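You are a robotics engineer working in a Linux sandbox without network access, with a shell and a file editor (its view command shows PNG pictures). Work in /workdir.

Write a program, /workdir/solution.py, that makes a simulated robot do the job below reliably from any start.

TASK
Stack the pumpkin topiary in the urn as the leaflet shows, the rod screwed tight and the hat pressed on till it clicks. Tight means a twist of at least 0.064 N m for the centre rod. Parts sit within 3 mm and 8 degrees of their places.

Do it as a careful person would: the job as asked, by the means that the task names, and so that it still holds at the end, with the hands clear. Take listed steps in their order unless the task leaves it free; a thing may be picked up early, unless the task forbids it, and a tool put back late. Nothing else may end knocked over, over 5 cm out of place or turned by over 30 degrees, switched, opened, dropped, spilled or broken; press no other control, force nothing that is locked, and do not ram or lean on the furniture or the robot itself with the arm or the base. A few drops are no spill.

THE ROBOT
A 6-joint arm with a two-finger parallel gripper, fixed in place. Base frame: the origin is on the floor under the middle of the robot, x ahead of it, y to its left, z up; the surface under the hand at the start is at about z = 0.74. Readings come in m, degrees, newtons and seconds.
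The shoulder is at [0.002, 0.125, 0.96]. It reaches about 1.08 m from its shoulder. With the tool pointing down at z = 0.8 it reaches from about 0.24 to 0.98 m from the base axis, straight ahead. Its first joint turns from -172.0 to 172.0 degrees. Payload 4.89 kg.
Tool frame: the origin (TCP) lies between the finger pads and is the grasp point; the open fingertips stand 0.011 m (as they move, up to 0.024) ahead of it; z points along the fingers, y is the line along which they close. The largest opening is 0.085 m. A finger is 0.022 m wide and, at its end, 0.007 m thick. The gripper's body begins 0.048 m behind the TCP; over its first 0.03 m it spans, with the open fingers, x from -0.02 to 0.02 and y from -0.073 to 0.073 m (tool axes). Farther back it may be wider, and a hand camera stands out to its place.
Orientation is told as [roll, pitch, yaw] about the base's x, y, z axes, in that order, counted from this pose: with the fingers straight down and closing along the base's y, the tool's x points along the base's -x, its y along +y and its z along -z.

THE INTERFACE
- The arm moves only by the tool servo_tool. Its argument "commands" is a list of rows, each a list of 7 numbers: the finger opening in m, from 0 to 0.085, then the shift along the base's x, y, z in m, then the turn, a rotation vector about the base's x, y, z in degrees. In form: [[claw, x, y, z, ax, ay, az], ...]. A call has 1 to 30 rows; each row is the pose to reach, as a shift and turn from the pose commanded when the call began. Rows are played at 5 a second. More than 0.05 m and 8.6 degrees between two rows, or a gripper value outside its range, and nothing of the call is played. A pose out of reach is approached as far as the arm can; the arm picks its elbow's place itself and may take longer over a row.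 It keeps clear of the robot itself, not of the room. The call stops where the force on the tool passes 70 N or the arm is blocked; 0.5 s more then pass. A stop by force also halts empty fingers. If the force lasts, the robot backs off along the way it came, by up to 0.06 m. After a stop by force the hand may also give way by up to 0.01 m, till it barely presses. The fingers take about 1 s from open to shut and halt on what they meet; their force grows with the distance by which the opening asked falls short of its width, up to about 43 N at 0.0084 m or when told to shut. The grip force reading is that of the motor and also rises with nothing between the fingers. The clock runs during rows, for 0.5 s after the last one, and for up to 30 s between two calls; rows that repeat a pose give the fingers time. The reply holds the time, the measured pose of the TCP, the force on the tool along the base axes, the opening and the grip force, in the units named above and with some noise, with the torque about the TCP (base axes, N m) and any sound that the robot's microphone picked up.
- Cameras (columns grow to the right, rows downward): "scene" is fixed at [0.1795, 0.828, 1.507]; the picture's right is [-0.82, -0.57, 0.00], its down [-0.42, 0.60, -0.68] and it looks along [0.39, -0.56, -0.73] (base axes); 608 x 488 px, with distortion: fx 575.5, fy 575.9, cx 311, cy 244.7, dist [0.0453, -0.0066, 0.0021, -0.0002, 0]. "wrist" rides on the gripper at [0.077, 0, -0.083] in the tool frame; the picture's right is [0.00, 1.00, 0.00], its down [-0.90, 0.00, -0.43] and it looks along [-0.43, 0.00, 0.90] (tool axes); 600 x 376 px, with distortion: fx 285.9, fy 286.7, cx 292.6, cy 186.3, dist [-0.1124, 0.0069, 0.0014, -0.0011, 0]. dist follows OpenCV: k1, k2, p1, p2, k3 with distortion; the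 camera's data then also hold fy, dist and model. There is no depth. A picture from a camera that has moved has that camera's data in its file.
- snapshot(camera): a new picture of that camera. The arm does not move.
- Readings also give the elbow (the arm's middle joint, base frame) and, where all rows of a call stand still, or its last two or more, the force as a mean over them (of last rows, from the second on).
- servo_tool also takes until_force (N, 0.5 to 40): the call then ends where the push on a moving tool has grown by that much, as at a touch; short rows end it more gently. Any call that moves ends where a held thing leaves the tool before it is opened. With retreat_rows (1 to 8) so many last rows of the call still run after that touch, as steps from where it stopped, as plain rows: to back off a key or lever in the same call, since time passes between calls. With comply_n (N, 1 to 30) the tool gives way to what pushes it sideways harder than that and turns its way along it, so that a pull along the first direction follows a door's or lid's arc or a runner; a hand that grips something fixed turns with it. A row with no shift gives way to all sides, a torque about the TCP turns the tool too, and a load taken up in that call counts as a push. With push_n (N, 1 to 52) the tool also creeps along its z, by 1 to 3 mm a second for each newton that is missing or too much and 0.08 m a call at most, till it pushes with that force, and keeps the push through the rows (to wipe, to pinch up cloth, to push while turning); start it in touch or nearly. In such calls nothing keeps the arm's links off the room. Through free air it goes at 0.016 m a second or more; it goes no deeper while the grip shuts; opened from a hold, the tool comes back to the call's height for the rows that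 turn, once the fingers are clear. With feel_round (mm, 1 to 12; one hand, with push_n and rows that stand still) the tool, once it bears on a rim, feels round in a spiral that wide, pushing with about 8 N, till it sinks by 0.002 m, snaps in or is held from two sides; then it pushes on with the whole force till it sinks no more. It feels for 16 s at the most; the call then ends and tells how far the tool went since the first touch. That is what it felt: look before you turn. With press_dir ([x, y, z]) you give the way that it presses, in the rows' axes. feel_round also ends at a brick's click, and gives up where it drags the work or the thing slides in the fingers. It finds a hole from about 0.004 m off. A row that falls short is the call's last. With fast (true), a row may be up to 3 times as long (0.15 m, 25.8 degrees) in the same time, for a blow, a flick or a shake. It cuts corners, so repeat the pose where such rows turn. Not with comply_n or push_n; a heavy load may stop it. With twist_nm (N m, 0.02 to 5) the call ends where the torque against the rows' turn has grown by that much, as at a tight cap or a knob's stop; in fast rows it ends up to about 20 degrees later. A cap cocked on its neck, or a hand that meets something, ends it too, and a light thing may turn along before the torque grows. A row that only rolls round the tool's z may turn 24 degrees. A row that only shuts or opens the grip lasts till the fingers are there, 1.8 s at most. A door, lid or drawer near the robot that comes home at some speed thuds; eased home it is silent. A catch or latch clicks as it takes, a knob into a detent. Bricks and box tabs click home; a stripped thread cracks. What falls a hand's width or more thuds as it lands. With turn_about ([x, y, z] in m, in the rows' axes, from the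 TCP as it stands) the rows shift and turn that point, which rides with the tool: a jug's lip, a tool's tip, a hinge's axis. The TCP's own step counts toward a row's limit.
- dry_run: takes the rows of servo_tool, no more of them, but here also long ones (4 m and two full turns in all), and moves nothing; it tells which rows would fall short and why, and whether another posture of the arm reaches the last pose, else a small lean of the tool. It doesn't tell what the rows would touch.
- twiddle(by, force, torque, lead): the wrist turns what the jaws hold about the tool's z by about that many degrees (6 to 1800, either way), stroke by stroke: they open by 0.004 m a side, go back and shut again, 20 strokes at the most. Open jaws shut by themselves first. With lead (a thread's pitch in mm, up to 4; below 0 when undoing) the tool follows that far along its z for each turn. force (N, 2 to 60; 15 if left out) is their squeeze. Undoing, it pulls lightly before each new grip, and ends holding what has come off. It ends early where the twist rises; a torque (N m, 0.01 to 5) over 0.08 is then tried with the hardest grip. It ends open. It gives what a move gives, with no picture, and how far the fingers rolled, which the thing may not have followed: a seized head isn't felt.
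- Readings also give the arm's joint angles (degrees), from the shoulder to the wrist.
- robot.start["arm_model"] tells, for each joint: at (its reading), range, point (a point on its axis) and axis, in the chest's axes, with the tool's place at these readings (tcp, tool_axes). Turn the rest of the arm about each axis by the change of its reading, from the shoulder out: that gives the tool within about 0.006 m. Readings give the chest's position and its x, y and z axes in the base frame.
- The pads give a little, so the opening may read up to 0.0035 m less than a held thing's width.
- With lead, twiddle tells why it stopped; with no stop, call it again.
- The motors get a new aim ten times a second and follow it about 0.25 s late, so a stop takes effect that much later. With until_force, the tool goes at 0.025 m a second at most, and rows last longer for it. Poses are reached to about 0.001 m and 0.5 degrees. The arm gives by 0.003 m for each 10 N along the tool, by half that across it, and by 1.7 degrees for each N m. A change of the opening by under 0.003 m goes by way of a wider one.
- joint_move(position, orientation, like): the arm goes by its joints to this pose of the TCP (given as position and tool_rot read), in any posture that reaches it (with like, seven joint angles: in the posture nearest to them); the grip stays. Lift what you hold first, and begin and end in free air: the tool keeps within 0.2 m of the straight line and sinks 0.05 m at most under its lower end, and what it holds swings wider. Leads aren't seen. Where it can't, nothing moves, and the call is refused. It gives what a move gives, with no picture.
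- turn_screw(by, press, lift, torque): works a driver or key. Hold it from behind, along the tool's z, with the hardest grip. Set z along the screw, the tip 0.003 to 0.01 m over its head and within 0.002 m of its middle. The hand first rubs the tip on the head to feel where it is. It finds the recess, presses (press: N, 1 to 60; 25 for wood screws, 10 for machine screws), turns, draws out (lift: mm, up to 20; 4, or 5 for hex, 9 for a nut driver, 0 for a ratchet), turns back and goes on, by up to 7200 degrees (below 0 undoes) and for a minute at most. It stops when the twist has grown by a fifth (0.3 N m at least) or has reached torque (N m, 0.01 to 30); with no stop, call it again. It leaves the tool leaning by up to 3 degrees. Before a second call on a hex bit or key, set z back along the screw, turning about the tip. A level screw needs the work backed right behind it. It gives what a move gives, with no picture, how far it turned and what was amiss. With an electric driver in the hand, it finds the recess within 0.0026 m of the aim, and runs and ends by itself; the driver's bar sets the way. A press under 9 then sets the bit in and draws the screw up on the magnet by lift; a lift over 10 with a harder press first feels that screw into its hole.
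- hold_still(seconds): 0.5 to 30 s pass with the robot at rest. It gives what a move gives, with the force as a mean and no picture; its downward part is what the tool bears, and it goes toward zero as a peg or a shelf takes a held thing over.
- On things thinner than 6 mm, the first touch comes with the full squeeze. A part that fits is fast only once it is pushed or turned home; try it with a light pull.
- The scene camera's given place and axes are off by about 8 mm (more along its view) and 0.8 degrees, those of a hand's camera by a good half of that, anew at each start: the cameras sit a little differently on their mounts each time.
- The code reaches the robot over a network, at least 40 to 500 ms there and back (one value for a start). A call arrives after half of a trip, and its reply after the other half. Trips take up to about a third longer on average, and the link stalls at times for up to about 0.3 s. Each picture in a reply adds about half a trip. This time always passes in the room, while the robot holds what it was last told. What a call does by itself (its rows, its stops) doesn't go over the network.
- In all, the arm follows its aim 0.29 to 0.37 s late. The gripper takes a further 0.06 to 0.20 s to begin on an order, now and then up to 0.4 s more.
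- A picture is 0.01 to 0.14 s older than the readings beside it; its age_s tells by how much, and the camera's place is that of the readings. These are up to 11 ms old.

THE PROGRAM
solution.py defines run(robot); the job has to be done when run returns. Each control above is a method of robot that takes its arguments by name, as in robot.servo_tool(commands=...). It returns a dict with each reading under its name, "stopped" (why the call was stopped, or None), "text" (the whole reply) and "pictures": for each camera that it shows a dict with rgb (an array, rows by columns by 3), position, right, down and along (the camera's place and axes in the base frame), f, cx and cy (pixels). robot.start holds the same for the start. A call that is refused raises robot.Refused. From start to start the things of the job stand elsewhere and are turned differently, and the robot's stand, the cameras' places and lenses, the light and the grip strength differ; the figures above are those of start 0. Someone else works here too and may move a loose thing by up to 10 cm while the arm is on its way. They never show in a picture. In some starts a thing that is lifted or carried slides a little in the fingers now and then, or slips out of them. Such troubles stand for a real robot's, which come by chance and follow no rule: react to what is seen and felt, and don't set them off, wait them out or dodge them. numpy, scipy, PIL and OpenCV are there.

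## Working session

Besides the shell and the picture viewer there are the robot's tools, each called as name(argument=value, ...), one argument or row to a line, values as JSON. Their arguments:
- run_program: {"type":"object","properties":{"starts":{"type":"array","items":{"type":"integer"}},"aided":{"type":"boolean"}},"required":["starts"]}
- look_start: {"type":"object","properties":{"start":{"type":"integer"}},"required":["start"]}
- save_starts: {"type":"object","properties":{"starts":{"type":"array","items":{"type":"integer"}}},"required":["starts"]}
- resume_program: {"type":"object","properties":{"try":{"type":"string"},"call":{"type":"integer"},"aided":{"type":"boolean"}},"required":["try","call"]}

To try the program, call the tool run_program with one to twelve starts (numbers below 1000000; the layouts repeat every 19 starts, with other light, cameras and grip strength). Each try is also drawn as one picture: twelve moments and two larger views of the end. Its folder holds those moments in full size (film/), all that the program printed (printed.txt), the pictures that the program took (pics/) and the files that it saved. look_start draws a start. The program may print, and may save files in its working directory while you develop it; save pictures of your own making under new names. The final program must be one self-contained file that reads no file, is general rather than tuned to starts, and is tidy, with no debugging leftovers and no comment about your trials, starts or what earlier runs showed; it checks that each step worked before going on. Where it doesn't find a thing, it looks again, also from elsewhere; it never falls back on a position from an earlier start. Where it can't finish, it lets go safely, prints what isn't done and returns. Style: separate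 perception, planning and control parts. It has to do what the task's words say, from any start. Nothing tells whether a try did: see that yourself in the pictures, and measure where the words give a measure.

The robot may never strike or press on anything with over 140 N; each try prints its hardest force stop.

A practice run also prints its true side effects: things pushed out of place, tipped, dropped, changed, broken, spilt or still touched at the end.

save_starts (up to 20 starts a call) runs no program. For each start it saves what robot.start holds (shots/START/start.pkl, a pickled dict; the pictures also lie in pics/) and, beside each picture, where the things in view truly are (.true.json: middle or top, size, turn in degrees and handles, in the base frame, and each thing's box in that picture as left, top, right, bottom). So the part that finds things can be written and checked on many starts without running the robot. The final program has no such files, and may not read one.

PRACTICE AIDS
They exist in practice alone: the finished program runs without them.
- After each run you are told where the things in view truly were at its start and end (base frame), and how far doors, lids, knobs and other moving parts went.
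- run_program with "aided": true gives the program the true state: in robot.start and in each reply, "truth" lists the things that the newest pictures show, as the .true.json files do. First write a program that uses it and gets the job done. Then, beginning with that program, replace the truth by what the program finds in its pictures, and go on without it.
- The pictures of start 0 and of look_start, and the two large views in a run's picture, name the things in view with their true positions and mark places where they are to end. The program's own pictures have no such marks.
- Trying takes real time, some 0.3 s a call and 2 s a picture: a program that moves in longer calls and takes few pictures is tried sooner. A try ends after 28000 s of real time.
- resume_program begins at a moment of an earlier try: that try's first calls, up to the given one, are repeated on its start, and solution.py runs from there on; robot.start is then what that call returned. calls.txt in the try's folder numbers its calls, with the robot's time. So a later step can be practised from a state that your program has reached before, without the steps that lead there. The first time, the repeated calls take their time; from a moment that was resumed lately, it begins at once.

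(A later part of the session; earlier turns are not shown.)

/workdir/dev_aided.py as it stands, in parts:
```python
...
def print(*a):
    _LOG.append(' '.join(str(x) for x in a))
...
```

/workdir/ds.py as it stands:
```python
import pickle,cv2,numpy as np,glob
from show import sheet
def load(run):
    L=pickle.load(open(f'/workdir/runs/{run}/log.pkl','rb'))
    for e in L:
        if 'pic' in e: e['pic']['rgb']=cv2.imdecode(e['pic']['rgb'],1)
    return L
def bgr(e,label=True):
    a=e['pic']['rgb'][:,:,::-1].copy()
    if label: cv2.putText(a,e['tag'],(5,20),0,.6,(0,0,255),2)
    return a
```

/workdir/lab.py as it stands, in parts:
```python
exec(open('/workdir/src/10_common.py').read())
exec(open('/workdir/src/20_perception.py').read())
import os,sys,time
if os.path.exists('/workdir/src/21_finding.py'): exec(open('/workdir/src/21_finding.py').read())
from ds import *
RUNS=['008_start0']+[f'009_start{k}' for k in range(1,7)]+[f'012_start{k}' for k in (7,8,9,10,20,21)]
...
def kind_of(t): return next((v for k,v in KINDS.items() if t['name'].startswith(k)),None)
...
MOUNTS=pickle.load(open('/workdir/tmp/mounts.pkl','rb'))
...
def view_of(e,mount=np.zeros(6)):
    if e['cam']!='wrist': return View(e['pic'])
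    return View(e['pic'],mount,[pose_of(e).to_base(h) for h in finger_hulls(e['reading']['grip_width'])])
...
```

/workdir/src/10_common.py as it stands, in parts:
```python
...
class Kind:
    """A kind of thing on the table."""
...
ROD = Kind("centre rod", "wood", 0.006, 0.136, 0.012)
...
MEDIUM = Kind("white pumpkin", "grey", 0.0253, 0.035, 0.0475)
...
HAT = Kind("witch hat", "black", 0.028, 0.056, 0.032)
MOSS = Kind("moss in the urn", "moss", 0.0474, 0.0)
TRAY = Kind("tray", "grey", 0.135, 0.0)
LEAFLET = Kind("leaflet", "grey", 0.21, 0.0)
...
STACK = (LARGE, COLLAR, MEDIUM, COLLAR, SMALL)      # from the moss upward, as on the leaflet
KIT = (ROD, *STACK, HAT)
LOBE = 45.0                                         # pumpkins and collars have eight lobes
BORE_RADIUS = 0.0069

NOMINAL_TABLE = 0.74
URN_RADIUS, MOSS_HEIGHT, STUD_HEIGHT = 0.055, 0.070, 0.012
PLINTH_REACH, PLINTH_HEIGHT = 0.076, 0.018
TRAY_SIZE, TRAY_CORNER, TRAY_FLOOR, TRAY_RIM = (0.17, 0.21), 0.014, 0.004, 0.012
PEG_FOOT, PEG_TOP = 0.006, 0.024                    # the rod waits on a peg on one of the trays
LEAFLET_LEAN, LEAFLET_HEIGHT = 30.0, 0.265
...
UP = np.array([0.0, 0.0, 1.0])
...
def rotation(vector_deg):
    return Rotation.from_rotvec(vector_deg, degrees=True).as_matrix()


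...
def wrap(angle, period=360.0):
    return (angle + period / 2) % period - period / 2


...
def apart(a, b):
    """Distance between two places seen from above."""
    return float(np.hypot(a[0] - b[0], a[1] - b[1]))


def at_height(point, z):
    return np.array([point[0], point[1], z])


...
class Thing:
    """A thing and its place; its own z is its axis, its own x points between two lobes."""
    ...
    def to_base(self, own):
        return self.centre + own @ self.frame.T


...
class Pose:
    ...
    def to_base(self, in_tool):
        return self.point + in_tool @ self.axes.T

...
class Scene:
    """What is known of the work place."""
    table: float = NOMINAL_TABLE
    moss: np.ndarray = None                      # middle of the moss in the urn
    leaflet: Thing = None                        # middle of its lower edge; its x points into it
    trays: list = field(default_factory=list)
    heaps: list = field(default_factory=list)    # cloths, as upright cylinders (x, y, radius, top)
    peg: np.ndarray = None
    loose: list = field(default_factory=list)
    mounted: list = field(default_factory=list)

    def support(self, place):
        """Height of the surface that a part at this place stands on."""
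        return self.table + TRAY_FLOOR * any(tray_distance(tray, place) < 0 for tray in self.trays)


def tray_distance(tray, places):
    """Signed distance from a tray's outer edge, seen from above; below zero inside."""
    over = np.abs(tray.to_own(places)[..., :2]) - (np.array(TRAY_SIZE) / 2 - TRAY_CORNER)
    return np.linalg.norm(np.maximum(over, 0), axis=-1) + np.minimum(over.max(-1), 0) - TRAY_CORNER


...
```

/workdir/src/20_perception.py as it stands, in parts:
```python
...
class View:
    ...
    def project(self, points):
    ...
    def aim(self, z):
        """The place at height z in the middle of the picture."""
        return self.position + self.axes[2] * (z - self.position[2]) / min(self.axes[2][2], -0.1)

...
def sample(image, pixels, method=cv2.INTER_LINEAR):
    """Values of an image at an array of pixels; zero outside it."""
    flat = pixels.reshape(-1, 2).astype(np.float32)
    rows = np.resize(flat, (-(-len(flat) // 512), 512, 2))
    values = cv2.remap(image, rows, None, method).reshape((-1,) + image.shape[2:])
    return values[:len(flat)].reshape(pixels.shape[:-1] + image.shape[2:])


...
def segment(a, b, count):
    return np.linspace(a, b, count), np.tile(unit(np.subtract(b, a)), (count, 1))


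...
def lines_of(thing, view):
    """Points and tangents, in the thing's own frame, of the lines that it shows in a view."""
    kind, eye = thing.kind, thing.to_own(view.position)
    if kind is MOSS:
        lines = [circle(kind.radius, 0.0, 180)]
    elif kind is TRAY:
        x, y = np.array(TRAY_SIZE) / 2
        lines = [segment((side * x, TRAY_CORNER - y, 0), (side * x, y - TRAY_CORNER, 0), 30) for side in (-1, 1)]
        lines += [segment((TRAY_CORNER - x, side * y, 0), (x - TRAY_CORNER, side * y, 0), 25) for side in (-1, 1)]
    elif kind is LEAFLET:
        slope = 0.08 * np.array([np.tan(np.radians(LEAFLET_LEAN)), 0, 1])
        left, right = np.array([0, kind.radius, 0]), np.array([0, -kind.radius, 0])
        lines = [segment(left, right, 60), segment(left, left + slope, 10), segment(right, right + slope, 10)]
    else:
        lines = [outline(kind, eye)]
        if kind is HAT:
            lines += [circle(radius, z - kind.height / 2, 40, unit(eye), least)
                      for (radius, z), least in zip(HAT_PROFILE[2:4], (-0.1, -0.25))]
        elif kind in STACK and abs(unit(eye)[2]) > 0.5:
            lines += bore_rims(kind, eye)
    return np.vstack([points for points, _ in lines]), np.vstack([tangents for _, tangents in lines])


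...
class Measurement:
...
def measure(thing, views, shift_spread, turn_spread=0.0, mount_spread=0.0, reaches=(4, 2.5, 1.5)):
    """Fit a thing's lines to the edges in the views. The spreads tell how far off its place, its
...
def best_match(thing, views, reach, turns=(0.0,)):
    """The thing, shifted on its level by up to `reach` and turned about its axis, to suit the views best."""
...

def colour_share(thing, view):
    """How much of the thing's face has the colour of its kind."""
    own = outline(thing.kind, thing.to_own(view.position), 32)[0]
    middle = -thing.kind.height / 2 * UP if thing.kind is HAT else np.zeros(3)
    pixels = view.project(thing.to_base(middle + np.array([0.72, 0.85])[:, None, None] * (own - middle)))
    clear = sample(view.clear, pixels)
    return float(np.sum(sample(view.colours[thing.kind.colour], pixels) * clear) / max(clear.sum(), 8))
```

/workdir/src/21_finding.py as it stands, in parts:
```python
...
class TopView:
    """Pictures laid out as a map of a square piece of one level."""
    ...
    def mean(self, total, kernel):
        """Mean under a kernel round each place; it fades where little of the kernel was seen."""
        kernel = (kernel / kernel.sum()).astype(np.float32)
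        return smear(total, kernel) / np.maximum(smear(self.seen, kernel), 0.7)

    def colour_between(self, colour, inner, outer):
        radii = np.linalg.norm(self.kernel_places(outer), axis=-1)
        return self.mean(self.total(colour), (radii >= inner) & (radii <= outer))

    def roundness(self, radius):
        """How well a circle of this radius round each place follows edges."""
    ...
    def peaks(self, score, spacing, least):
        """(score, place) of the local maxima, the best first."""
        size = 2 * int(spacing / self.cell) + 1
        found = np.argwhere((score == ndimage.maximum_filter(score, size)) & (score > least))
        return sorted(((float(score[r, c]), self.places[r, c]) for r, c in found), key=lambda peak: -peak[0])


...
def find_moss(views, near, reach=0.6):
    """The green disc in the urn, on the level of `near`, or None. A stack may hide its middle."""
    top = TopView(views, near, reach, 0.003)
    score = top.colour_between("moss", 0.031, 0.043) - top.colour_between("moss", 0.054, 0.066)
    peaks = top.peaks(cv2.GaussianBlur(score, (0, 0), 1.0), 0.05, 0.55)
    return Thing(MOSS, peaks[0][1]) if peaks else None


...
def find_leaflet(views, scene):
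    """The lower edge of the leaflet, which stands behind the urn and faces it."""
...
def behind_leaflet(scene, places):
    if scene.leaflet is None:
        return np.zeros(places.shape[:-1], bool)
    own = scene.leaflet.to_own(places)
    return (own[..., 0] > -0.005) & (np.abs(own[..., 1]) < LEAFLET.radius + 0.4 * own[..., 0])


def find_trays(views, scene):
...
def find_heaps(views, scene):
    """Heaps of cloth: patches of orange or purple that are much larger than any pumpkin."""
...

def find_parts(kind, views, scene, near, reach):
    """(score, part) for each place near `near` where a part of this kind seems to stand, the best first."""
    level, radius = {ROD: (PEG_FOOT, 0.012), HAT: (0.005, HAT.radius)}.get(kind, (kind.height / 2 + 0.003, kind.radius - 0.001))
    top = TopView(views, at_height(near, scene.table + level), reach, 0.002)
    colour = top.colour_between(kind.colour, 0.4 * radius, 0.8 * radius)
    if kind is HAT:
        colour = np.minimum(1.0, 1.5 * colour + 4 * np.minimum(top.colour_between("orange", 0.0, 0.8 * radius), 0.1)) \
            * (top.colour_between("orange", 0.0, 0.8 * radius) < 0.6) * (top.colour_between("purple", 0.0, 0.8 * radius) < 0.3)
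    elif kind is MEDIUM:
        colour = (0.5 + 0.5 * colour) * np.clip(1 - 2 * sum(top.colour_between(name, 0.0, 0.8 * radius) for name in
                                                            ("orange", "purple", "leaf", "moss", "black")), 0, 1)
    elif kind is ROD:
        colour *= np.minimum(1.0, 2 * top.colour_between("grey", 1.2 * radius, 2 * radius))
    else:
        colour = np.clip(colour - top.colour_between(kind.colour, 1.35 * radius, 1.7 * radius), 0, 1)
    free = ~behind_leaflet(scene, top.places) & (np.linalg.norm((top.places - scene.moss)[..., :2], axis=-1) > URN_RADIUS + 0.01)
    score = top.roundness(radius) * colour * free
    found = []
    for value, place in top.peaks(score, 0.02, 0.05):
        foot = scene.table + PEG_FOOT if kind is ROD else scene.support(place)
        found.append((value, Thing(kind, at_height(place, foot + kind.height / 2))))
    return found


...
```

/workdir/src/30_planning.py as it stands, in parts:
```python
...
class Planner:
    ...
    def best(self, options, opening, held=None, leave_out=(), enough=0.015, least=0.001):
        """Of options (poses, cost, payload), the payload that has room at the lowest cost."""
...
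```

View /workdir/tmp/b.png

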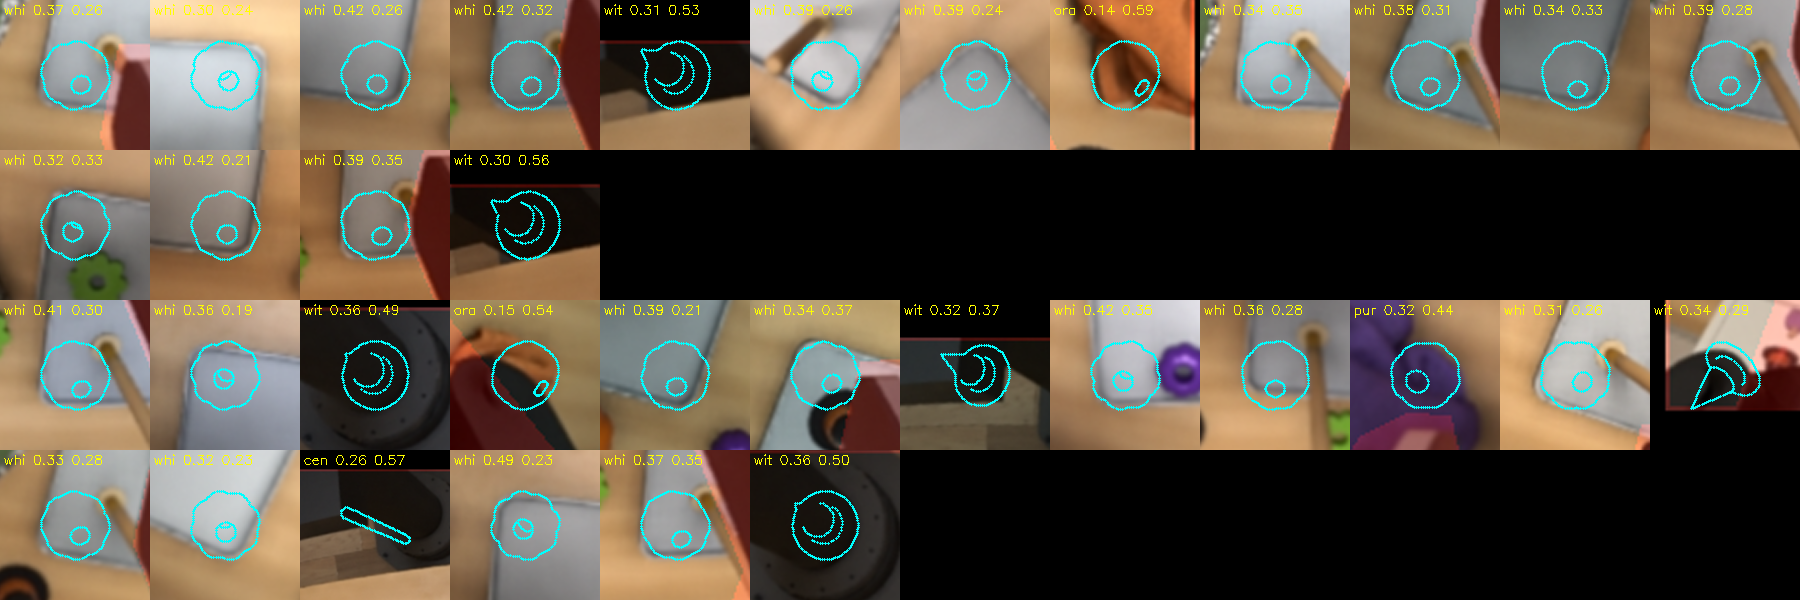

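```bash
cd /workdir && python3 - <<'EOF'
s=open('src/10_common.py').read()
s=s.replace('''TRAY = Kind(''','''PLINTH = Kind("plinth of the urn", "grey", 0.053, 0.0)
TRAY = Kind(''')
s=s.replace('''    leaflet: Thing = None ''','''    urn_yaw: float = 0.0
    leaflet: Thing = None ''')
s=s.replace('''    loose: list = field(default_factory=list)
    mounted: list = field(default_factory=list)
''','''    loose: list = field(default_factory=list)
    mounted: int = 0                             # how many parts of the kit are in their places

    @property
    def wanted(self):
        return KIT[self.mounted:]

    def place(self, index):
        """A part of the kit as it sits in the finished topiary."""
        kind = KIT[index]
        foot = ROD.height - HAT_SOCKET if kind is HAT else sum(below.height for below in KIT[1:index])
        return Thing(kind, self.moss + (foot + kind.height / 2) * UP, rotation(self.urn_yaw * UP))
''')
s=s.replace('BORE_RADIUS = 0.0069\n','BORE_RADIUS, HAT_SOCKET = 0.0069, 0.012\n')
s=s.replace('URN_RADIUS, MOSS_HEIGHT, STUD_HEIGHT = 0.055, 0.070, 0.012\n','URN_RADIUS, MOSS_HEIGHT = 0.055, 0.070\nSTUD_HEIGHT, THREAD_LENGTH = 0.012, 0.006\n')
open('src/10_common.py','w').write(s)

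s=open('src/20_perception.py').read()
a=s.index('    elif kind is TRAY:\n'); b=s.index('    elif kind is LEAFLET:')
s=s[:a]+'''    elif kind in (TRAY, PLINTH):
        x, y = np.array(TRAY_SIZE) / 2 if kind is TRAY else (kind.radius, kind.radius)
        corner = TRAY_CORNER if kind is TRAY else 0.002
        lines = [segment((side * x, corner - y, 0), (side * x, y - corner, 0), 30) for side in (-1, 1)]
        lines += [segment((corner - x, side * y, 0), (x - corner, side * y, 0), 30) for side in (-1, 1)]
'''+s[b:]
a=s.index('\n\ndef colour_share')
s=s[:a]
open('src/20_perception.py','w').write(s)

s=open('src/21_finding.py').read()
a=s.index('def find_parts'); 
s=s[:a]+'''def part_candidates(kind, views, scene, near, reach):
    """(score, part) for each place round `near` that has the roundness and colour of a standing part."""
    level, radius = {ROD: (PEG_FOOT, PEG_RADIUS), HAT: (0.005, HAT.radius)}.get(
        kind, (kind.height / 2 + 0.003, kind.radius - 0.0013))
    top = TopView(views, at_height(near, scene.table + level), reach, 0.002)

    def inside(*colours):
        return sum(top.colour_between(colour, 0.0, 0.8 * radius) for colour in colours)

    colour = top.colour_between(kind.colour, 0.4 * radius, 0.8 * radius)
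    if kind is HAT:                 # its brim may shine grey, but its band stays orange
        band = inside("orange")
        colour = (1.5 * colour + 4 * np.minimum(band, 0.1)) * (band < 0.6) * (inside("purple", "leaf") < 0.3)
    elif kind is MEDIUM:            # in shadow it takes on the colour of the table
        colour = (1 + colour) / 2 * (1 - 2 * inside("orange", "purple", "leaf", "moss", "black"))
    elif kind is ROD:               # what shows from above is the round foot of its peg
        colour *= 2 * top.colour_between("grey", 1.2 * radius, 2 * radius)
    else:
        colour -= top.colour_between(kind.colour, 1.35 * radius, 1.7 * radius)
    beside_urn = np.linalg.norm((top.places - scene.moss)[..., :2], axis=-1) > URN_RADIUS + 0.005
    score = top.roundness(radius) * np.clip(colour, 0, 1) * beside_urn * ~behind_leaflet(scene, top.places)
    return [(value, standing(kind, place, scene)) for value, place in top.peaks(score, 0.02, 0.25)]


def standing(kind, place, scene):
    foot = scene.table + PEG_FOOT if kind is ROD else scene.support(place)
    return Thing(kind, at_height(place, foot + kind.height / 2))


def in_sight(thing, view):
    """How much of the thing's lines is in the picture and not behind the fingers."""
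    own = lines_of(thing, view)[0]
    return float(sample(view.clear, view.project(thing.to_base(own))).mean())


def confirm(part, views, reach):
    """Measure an upright part that is within `reach` of its place, in the two views that show it best."""
    def worth(view):
        return in_sight(part, view) ** 3 / np.linalg.norm(view.position - part.centre)

    shown = sorted((view for view in views if in_sight(part, view) > 0.55), key=worth)[-2:]
    if not shown:
        return Measurement(part, 0.0, 0.0)
    lobed = part.kind in STACK
    part = best_match(part, shown, reach, np.arange(-LOBE / 2, LOBE / 2, LOBE / 6) if lobed else (0.0,))
    return measure(part, shown, (0.003, 0.003, 0.0), (0.0, 0.0, 6.0 * lobed))


def find_parts(kind, views, scene, near, reach):
    """The parts of this kind that stand round `near`, the surest first."""
    rated = []
    for score, part in part_candidates(kind, views, scene, near, reach)[:6]:
        found = confirm(part, views, 0.005)
        if score * found.support > 0.23 and found.support > 0.45:
            rated.append((score * found.support, found.thing))
    return [part for _, part in sorted(rated, key=lambda pair: -pair[0])]


def update_parts(scene, views, near, reach):
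    """Bring the list of loose parts up to date; returns those that the views show."""
    seen = []
    for kind in dict.fromkeys(scene.wanted):
        count = scene.wanted.count(kind)
        found = find_parts(kind, views, scene, near, reach)[:count]
        unseen = [part for part in scene.loose
                  if part.kind is kind and all(apart(part.centre, other.centre) > 0.02 for other in found)]
        unseen.sort(key=lambda part: max(in_sight(part, view) for view in views))
        scene.loose = [part for part in scene.loose if part.kind is not kind] + (found + unseen)[:count]
        seen += found
    return seen


def update_furnishings(scene, views, overview):
    """Find the leaflet, the trays and the cloths in the hand camera's views and the scene camera's."""
    leaflet = find_leaflet(views + [overview], scene)
    if leaflet is not None:
        scene.leaflet = measure(leaflet, views, (0.006, 0.006, 0.0), (0.0, 0.0, 2.0), reaches=(6, 3, 1.5)).thing
    scene.trays = [measure(tray, views, (0.005, 0.005, 0.0), (0.0, 0.0, 2.0), reaches=(5, 2.5, 1.5)).thing
                   for tray in find_trays(views, scene)]
    scene.heaps = find_heaps(views + [overview], scene)


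def calibrate(views, moss, height_spread):
    """Correct the hand camera's mount, so that all views agree on the disc of moss; measures that disc."""
    return measure(Thing(MOSS, moss), views, (0.01, 0.01, height_spread),
                   mount_spread=(0.004, 0.004, 0.008, 0.5, 0.5, 0.5), reaches=(12, 5, 2.5, 1.5))


def measure_urn_yaw(scene, views):
    plinth = Thing(PLINTH, at_height(scene.moss, scene.table + PLINTH_HEIGHT))
    plinth = best_match(plinth, views, 0.0, np.arange(0, 90, 2.0))
    return measure(plinth, views, 0.0, (0.0, 0.0, 3.0)).thing.yaw


def measure_moss(view, expected):
    """The middle of the moss, on the level where it is expected, or None."""
    for guess in (Thing(MOSS, expected), find_moss([view], expected, 0.2)):
        if guess is not None:
            found = measure(guess, [view], (0.004, 0.004, 0.0), reaches=(6, 3, 1.5))
            if found.support * found.visible > 0.42:
                return found.thing.centre
    return None


def measure_held(part, view):
    """A held part that may have slid or turned in the fingers."""
    if part.kind is ROD:
        return measure(part, [view], 0.003, (1.5, 1.5, 0.0), reaches=(8, 4, 2.5, 1.5))
    lobed = part.kind in STACK
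    part = best_match(part, [view], 0.008, np.arange(-LOBE / 2, LOBE / 2, LOBE / 6) if lobed else (0.0,))
    return measure(part, [view], 0.003, (4.0, 4.0, 6.0 * lobed), reaches=(5, 3, 2, 1.5))


def measure_mounted(part, view):
    """A part that is on the urn's axis, at about its place."""
    lobed = part.kind in STACK
    part = best_match(part, [view], 0.0, np.arange(-LOBE / 2, LOBE / 2, LOBE / 6) if lobed else (0.0,))
    return measure(part, [view], (0.0003, 0.0003, 0.004), (0.0, 0.0, 6.0 * lobed), reaches=(6, 3, 1.5))
'''
open('src/21_finding.py','w').write(s)
EOF
sed -i 's/^PEG_FOOT, PEG_TOP = 0.006, 0.024                    #/PEG_RADIUS, PEG_FOOT, PEG_TOP = 0.012, 0.006, 0.024  #/' src/10_common.py
cat > tmp/t5.py <<'EOF'
exec(open('lab.py').read())
for run in RUNS[int(sys.argv[1])::2]:
    L=load(run); T=[t for e in L[:11] for t in e['truth']]; t0=time.time(); u=[t for t in T if 'urn' in t['name']][0]
    S=view_of(L[0]); V=[view_of(e) for e in L if e['tag']=='survey' and e['cam']=='wrist']
    sc=Scene(); m=find_moss([S],S.aim(.81)); m=find_moss(V,m.centre,.15); sc.moss=calibrate(V,m.centre,.001).thing.centre
    C=[view_of(e,V[0].mount) for e in L if e['tag']=='calib']
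    r=calibrate(V+C,sc.moss,.01); sc.moss=r.thing.centre; sc.table=sc.moss[2]-.07; mt=V[0].mount
    out=f"{run[9:]} moss {((sc.moss-at_height(u['centre'],.81))*1e3).round(1)} s{r.support:.2f} dmount {((mt-MOUNTS[run][:6])*[1e3,1e3,1e3,1,1,1]).round(2)} yaw {wrap(measure_urn_yaw(sc,C)-u['yaw'],90):.1f}"
    update_furnishings(sc,V+C,S); seen=update_parts(sc,V+C,sc.moss,.45)
    out+=' parts '+' '.join('%s%.1f'%(p.kind.name[0],min(apart(p.centre,t['centre']) for t in T if kind_of(t) is p.kind)*1e3) for p in seen)+' t%.0f\n   '%(time.time()-t0)
    MOUNTS[run][:6]=mt; k=0
    for e in L:
        if e['cam']=='wrist' and (e['tag'].startswith('placed') or e['tag'] in('tight',)):
            v=view_of(e,mt); c=measure_moss(v,sc.moss)
            if c is not None: sc.moss=c
            pl=sc.place(k); r=measure_mounted(pl,v); k+=1
            out+=' | %s %s dz%.1f s%.2f'%(pl.kind.name[0],'-' if c is None else '%.1f'%(apart(c,u['centre'])*1e3),(r.thing.centre-pl.centre)[2]*1e3,r.support)
    print(out,flush=True)
    pickle.dump(MOUNTS[run],open(f'tmp/m_{run}.pkl','wb'))
EOF
export OMP_NUM_THREADS=1; python3 tmp/t5.py 0 > tmp/o0.txt & python3 tmp/t5.py 1; wait; cat tmp/o0.txt
```

```text
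1 moss [ 0.3  0.1 -0.4] s0.97 dmount [-0.39 -0.71  0.63  0.18 -0.1  -0.01] yaw -2.4 parts c0.5 o0.9 l1.0 l0.6 w0.2 p0.5 w0.9 t6
    | c 0.3 dz0.2 s1.00
3 moss [-0.3 -0.  -0.4] s0.95 dmount [-0.53 -0.36  0.73  0.08 -0.14 -0.02] yaw -2.2 parts c0.1 o1.0 l0.3 l0.5 w0.7 p1.8 w0.6 t6
    | c 0.6 dz0.1 s0.98 | o 0.5 dz-15.4 s0.80 | l 0.6 dz-3.6 s0.88 | w 0.5 dz-2.8 s0.76 | l 0.7 dz0.6 s0.75 | p 0.6 dz-1.3 s0.79 | w 0.6 dz0.3 s0.68
5 moss [ 0.5  0.9 -0.1] s0.98 dmount [-0.27 -0.68  0.38  0.18 -0.07  0.02] yaw 3.0 parts c0.8 o1.3 l1.4 l1.0 w0.4 p1.1 w0.7 t6
    | c 1.2 dz0.2 s0.96 | o 1.2 dz-8.3 s0.71 | l 1.1 dz-2.8 s0.84 | w 1.2 dz1.1 s0.77 | l 1.7 dz-2.0 s0.82 | p 1.1 dz-1.2 s0.74 | w 1.1 dz-0.1 s0.77
7 moss [ 0.  -0.3 -0.1] s0.94 dmount [ 0.14 -0.7   0.7   0.17  0.03  0.  ] yaw -1.7 parts c0.2 o0.3 l0.4 l0.5 w0.4 p0.4 w0.4 t6
    | c 0.2 dz0.5 s0.93 | o 0.2 dz-10.3 s0.53 | l 0.4 dz-3.8 s0.84 | w 0.1 dz-0.3 s0.77 | l 0.2 dz-0.1 s0.81 | p 0.4 dz0.4 s0.81 | w 0.2 dz0.5 s0.68
9 moss [-0.  -0.3 -0.3] s0.97 dmount [-0.37  0.71  0.22 -0.21 -0.1   0.  ] yaw -2.4 parts c1.0 o0.9 l1.0 l0.8 w1.8 p1.4 w0.5 t6
    | c 0.3 dz0.1 s0.95 | o 0.4 dz-12.0 s0.79
20 moss [-0.1  0.3 -0.1] s0.95 dmount [-0.46 -0.63  0.76  0.15 -0.11 -0.01] yaw 2.9 parts c0.3 o1.5 l0.1 l0.2 w0.6 p0.9 w0.5 t6
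    | c 0.3 dz0.3 s0.98
0 moss [ 2.3 -0.3  6.5] s0.66 dmount [-1.64 -0.7  -5.45  0.62 -0.05  0.05] yaw 0.8 parts c1.6 o0.4 l2.9 l2.2 p3.4 w3.5 t7
    | c 1.2 dz-1.1 s0.97 | o 3.2 dz-12.3 s0.75 | l 3.1 dz-3.6 s0.84 | w 2.4 dz-0.8 s0.72 | l 1.1 dz-2.4 s0.74 | p 1.2 dz-2.4 s0.83 | w 1.1 dz-1.1 s0.71
2 moss [-0.7  0.2 -0.2] s0.97 dmount [-0.43  0.93  0.46 -0.27 -0.12  0.02] yaw -2.4 parts c0.3 o2.0 l0.2 l0.3 w0.9 p1.4 w0.3 t6
    | c 0.8 dz0.3 s0.97
4 moss [ 0.7 -0.1  0.1] s0.97 dmount [-0.22 -0.04  0.34 -0.   -0.06  0.01] yaw -1.9 parts c0.8 o2.2 l0.7 l0.6 w0.6 p0.4 w0.5 t6
    | c 0.9 dz0.5 s0.98 | o 0.9 dz-13.7 s0.78 | l 0.8 dz-4.8 s0.89 | w 0.5 dz0.7 s0.77 | l 0.4 dz-1.3 s0.79 | p 0.7 dz-0.1 s0.68 | w 0.7 dz0.1 s0.71
6 moss [-0.6 -0.1  0.1] s0.97 dmount [-0.12 -0.16  0.53  0.03 -0.04  0.03] yaw -2.3 parts c0.9 o2.0 l0.6 l0.3 w0.4 p0.1 w0.5 t6
    | c 2.5 dz-0.0 s0.96 | o 2.3 dz-9.8 s0.57 | l 2.3 dz-3.4 s0.81 | w 2.0 dz0.8 s0.75 | l 2.2 dz0.6 s0.66 | p 2.1 dz-0.3 s0.80 | w 2.1 dz0.3 s0.73
8 moss [-0.2  0.5 -0.1] s0.95 dmount [-0.3  -0.33  0.61  0.07 -0.07 -0.03] yaw -2.0 parts c0.8 o1.4 l0.8 l0.9 w0.4 p0.0 w0.4 t6
    | c 0.4 dz0.4 s0.94 | o 0.6 dz-16.0 s0.84 | l 0.6 dz-4.5 s0.93 | w 0.8 dz-0.2 s0.69 | l 0.9 dz-1.0 s0.81 | p 0.8 dz-1.3 s0.78 | w 1.0 dz-0.7 s0.76
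10 moss [-0.6  0.5 -0.5] s0.95 dmount [-0.51 -0.8   0.67  0.19 -0.12 -0.02] yaw -2.0 parts c0.2 o1.0 l0.3 l0.5 w0.5 p0.2 w0.6 t6
    | c 0.9 dz0.3 s0.98 | o 1.3 dz-11.3 s0.53 | l 0.8 dz-5.1 s0.90 | w 1.0 dz-0.7 s0.80 | l 0.9 dz-2.3 s0.77 | p 0.8 dz0.2 s0.75 | w 1.0 dz0.2 s0.77
21 moss [ 1.6 -2.4  5.6] s0.67 dmount [ 1.56  1.08 -4.43  0.12 -0.05 -0.19] yaw -1.7 parts c2.3 o2.8 l1.6 l4.0 p3.4 w1.6 t6
    | c 1.9 dz-0.7 s0.98 | o 2.9 dz-11.5 s0.61 | l 2.3 dz-5.0 s0.84 | w 2.3 dz-1.5 s0.75 | l 1.4 dz-0.2 s0.76 | p 3.4 dz-9.0 s0.88 | w 1.3 dz-0.5 s0.81
```

```bash
cd /workdir; ls; wc -l src/*; cat src/10_common.py
```

```text
aided_v1.py
dev_aided.py
ds.py
exp1.py
exp2.py
exp3.py
exp4.py
exp5.py
exp6.py
lab.py
lib0.py
pics
runs
shots
show.py
solution.py
src
start0
t.py
tmp
  276 src/10_common.py
  281 src/20_perception.py
  259 src/21_finding.py
  331 src/30_planning.py
  105 src/40_control.py
 1252 total
"""Build the pumpkin topiary: rod, pumpkins and leaf collars in turn, then the hat.

Parts of this file:
  1. the kit, the hand and some geometry
  2. perception: what the pictures show
  3. planning: reach, clearance, grasps and paths
  4. control: moving and feeling
  5. the job, step by step
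"""
import re
from dataclasses import dataclass, field, replace
from functools import cached_property, lru_cache

import cv2
import numpy as np
from scipy import ndimage, optimize
from scipy.spatial.transform import Rotation

# =============================================================================
# 1. The kit, the hand and some geometry (m, degrees, N)
# =============================================================================


@dataclass(frozen=True)
class Kind:
    """A kind of thing on the table."""
    name: str
    colour: str
    radius: float
    height: float
    grip: float = 0.0    # width between the pads when it is held


ROD = Kind("centre rod", "wood", 0.006, 0.136, 0.012)
LARGE = Kind("orange pumpkin", "orange", 0.0290, 0.040, 0.0555)
MEDIUM = Kind("white pumpkin", "grey", 0.0253, 0.035, 0.0475)
SMALL = Kind("purple pumpkin", "purple", 0.0211, 0.030, 0.040)
COLLAR = Kind("leaf collar", "leaf", 0.0239, 0.009, 0.0445)
HAT = Kind("witch hat", "black", 0.028, 0.056, 0.032)
MOSS = Kind("moss in the urn", "moss", 0.0474, 0.0)
PLINTH = Kind("plinth of the urn", "grey", 0.053, 0.0)
TRAY = Kind("tray", "grey", 0.135, 0.0)
LEAFLET = Kind("leaflet", "grey", 0.21, 0.0)

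PUMPKINS = (LARGE, MEDIUM, SMALL)
STACK = (LARGE, COLLAR, MEDIUM, COLLAR, SMALL)      # from the moss upward, as on the leaflet
KIT = (ROD, *STACK, HAT)
LOBE = 45.0                                         # pumpkins and collars have eight lobes
BORE_RADIUS, HAT_SOCKET = 0.0069, 0.012

NOMINAL_TABLE = 0.74
URN_RADIUS, MOSS_HEIGHT = 0.055, 0.070
STUD_HEIGHT, THREAD_LENGTH = 0.012, 0.006
PLINTH_REACH, PLINTH_HEIGHT = 0.076, 0.018
TRAY_SIZE, TRAY_CORNER, TRAY_FLOOR, TRAY_RIM = (0.17, 0.21), 0.014, 0.004, 0.012
PEG_RADIUS, PEG_FOOT, PEG_TOP = 0.012, 0.006, 0.024  # the rod waits on a peg on one of the trays
LEAFLET_LEAN, LEAFLET_HEIGHT = 30.0, 0.265
CLOTH_HEIGHT = 0.125
THREAD_PITCH_MM = 1.0

FULL_OPEN, PAD_WIDTH = 0.085, 0.022
CAMERA_IN_TOOL = np.array([0.077, 0.0, -0.083])
CAMERA_PITCH = 25.5      # with this lean of the tool the hand camera looks straight down
THREADING_LEAN = 27.0    # with this lean the rod passes between the palm and the camera
UP = np.array([0.0, 0.0, 1.0])
TOOL_DOWN = np.diag([-1.0, 1.0, -1.0])


class Trouble(Exception):
    """A step did not work; the message says what was seen or felt."""


def rotation(vector_deg):
    return Rotation.from_rotvec(vector_deg, degrees=True).as_matrix()


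def rotation_vector(matrix):
    return Rotation.from_matrix(matrix).as_rotvec(degrees=True)


def turn_between(a, b):
    """The least turn that takes the unit vector a to b."""
    cross = np.cross(a, b)
    return rotation(unit(cross) * np.degrees(np.arctan2(np.linalg.norm(cross), a @ b)))


def heading(angle):
    angle = np.radians(angle)
    return np.stack([np.cos(angle), np.sin(angle), np.zeros_like(angle)], -1)


def azimuth(vector):
    return float(np.degrees(np.arctan2(vector[1], vector[0])))


def wrap(angle, period=360.0):
    return (angle + period / 2) % period - period / 2


def unit(vector):
    return vector / np.maximum(np.linalg.norm(vector, axis=-1, keepdims=True), 1e-12)


def apart(a, b):
    """Distance between two places seen from above."""
    return float(np.hypot(a[0] - b[0], a[1] - b[1]))


def at_height(point, z):
    return np.array([point[0], point[1], z])


@dataclass(frozen=True, eq=False)
class Thing:
    """A thing and its place; its own z is its axis, its own x points between two lobes."""
    kind: Kind
    centre: np.ndarray
    frame: np.ndarray = field(default_factory=lambda: np.eye(3))

    @property
    def axis(self):
        return self.frame[:, 2]

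    @property
    def yaw(self):
        return azimuth(self.frame[:, 0])

    @property
    def tilt(self):
        return float(np.degrees(np.arccos(np.clip(self.axis[2], -1, 1))))

    @property
    def foot(self):
        return self.centre - self.axis * self.kind.height / 2

    @property
    def top(self):
        return self.centre + self.axis * self.kind.height / 2

    def moved(self, shift, turn=np.zeros(3)):
        return Thing(self.kind, self.centre + shift, rotation(turn) @ self.frame)

    def to_own(self, place):
        return (place - self.centre) @ self.frame

    def to_base(self, own):
        return self.centre + own @ self.frame.T


@dataclass(frozen=True, eq=False)
class Pose:
    """A pose of the tool: its body leans toward the heading `yaw`, with the camera on top."""
    point: np.ndarray
    yaw: float
    lean: float = 0.0
    roll: float = 0.0

    @cached_property
    def axes(self):
        angles = [self.roll, self.lean, self.yaw]
        return Rotation.from_euler("xyz", angles, degrees=True).as_matrix() @ TOOL_DOWN

    def shifted(self, shift):
        return replace(self, point=self.point + shift)

    def raised(self, rise):
        return self.shifted(rise * UP)

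    def turned(self, turn, pivot):
        """The pose after a turn, given as a matrix, about a place."""
        roll, lean, yaw = Rotation.from_matrix(turn @ self.axes @ TOOL_DOWN).as_euler("xyz", degrees=True)
        return Pose(pivot + turn @ (self.point - pivot), self.yaw + wrap(yaw - self.yaw), lean, roll)

    def toward(self, other, share):
        def mix(a, b):
            return a + share * (b - a)
        return Pose(mix(self.point, other.point), mix(self.yaw, other.yaw),
                    mix(self.lean, other.lean), mix(self.roll, other.roll))

    def steps_to(self, other, shift, turn):
        """Poses along the straight way to `other`, no farther apart than shift and turn."""
        angle = np.hypot(other.yaw - self.yaw, np.hypot(other.lean - self.lean, other.roll - self.roll))
        count = int(np.ceil(max(np.linalg.norm(other.point - self.point) / shift, angle / turn, 1.0)))
        return [self.toward(other, (k + 1) / count) for k in range(count)]

    def with_tool_point_at(self, in_tool, place):
        """The same attitude, moved so that a point that rides with the tool is at `place`."""
        return replace(self, point=place - self.axes @ in_tool)

    def to_tool(self, place):
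        return (place - self.point) @ self.axes

    def to_base(self, in_tool):
        return self.point + in_tool @ self.axes.T

    def holding(self, thing):
        """The thing in the tool's frame."""
        return Thing(thing.kind, self.to_tool(thing.centre), self.axes.T @ thing.frame)

    def carrying(self, held):
        """A held thing in the base frame."""
        return Thing(held.kind, self.to_base(held.centre), self.axes @ held.frame)

    def placed(self, spheres):
        return np.c_[self.to_base(spheres[:, :3]), spheres[:, 3]]


@dataclass
class Scene:
    """What is known of the work place."""
    table: float = NOMINAL_TABLE
    moss: np.ndarray = None                      # middle of the moss in the urn
    urn_yaw: float = 0.0
    leaflet: Thing = None                        # middle of its lower edge; its x points into it
    trays: list = field(default_factory=list)
    heaps: list = field(default_factory=list)    # cloths, as upright cylinders (x, y, radius, top)
    peg: np.ndarray = None
    loose: list = field(default_factory=list)
    mounted: int = 0                             # how many parts of the kit are in their places

    @property
    def wanted(self):
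        return KIT[self.mounted:]

    def place(self, index):
        """A part of the kit as it sits in the finished topiary."""
        kind = KIT[index]
        foot = ROD.height - HAT_SOCKET if kind is HAT else sum(below.height for below in KIT[1:index])
        return Thing(kind, self.moss + (foot + kind.height / 2) * UP, rotation(self.urn_yaw * UP))

    def support(self, place):
        """Height of the surface that a part at this place stands on."""
        return self.table + TRAY_FLOOR * any(tray_distance(tray, place) < 0 for tray in self.trays)


def tray_distance(tray, places):
    """Signed distance from a tray's outer edge, seen from above; below zero inside."""
    over = np.abs(tray.to_own(places)[..., :2]) - (np.array(TRAY_SIZE) / 2 - TRAY_CORNER)
    return np.linalg.norm(np.maximum(over, 0), axis=-1) + np.minimum(over.max(-1), 0) - TRAY_CORNER


def fingertip_reach(opening):
    """How far the fingertips stand ahead of the TCP; they swing on links as they close."""
    link = 0.0571
    return 0.011 + link * (np.sqrt(1 - ((opening / 2 - 0.005) / link) ** 2) - 0.754)


def finger_spheres(opening):
    """Small spheres (x, y, z, radius) over the two fingers, in the tool frame."""
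    half, tip = opening / 2, fingertip_reach(opening)
    outline = [(0.001, 0.001), (0.006, 0.001), (0.012, 0.007), (0.012, 0.016), (0.012, 0.026)]
    return np.array([(x, side * (half + out), tip - back, 0.001) for side in (-1, 1)
                     for x in (-0.010, -0.005, 0.0, 0.005, 0.010) for out, back in outline])


def hand_spheres(opening):
    """Spheres over the linkage, the body and the camera, in the tool frame."""
    half, tip = opening / 2, fingertip_reach(opening)
    spheres = [(0, 0, z, 0.044) for z in (-0.125, -0.15, -0.18)]
    spheres += [(0.082, 0, -0.101, 0.023), (0.05, 0, -0.115, 0.010)]
    for side in (-1, 1):
        links = np.linspace((0, side * (half + 0.021), tip - 0.046), (0, side * 0.060, -0.076), 4)
        spheres += [(*place, 0.015) for place in links]
        spheres += [(0, side * (half + 0.006), tip - 0.040, 0.015), (0, side * 0.010, -0.066, 0.019),
                    (0, side * 0.030, -0.085, 0.020)]
        spheres += [(-0.044, side * 0.012, z, 0.017) for z in (-0.092, -0.110)]
    return np.array(spheres)


def finger_hulls(opening):
    """Corners of convex bodies round each finger and its links, in the tool frame."""
    half, tip = opening / 2, fingertip_reach(opening)
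    finger = [(half, tip), (half + 0.008, tip), (half + 0.013, tip - 0.006), (half + 0.013, tip - 0.04), (half, tip - 0.04)]
    links = [(half + 0.001, tip - 0.036), (half + 0.022, tip - 0.036), (0.072, -0.066), (0.3 * half + 0.002, -0.07)]
    return [np.array([(x, side * y, z) for y, z in outline for x in (-depth, depth)])
            for side in (-1, 1) for outline, depth in ((finger, 0.0115), (links, 0.016))]
```

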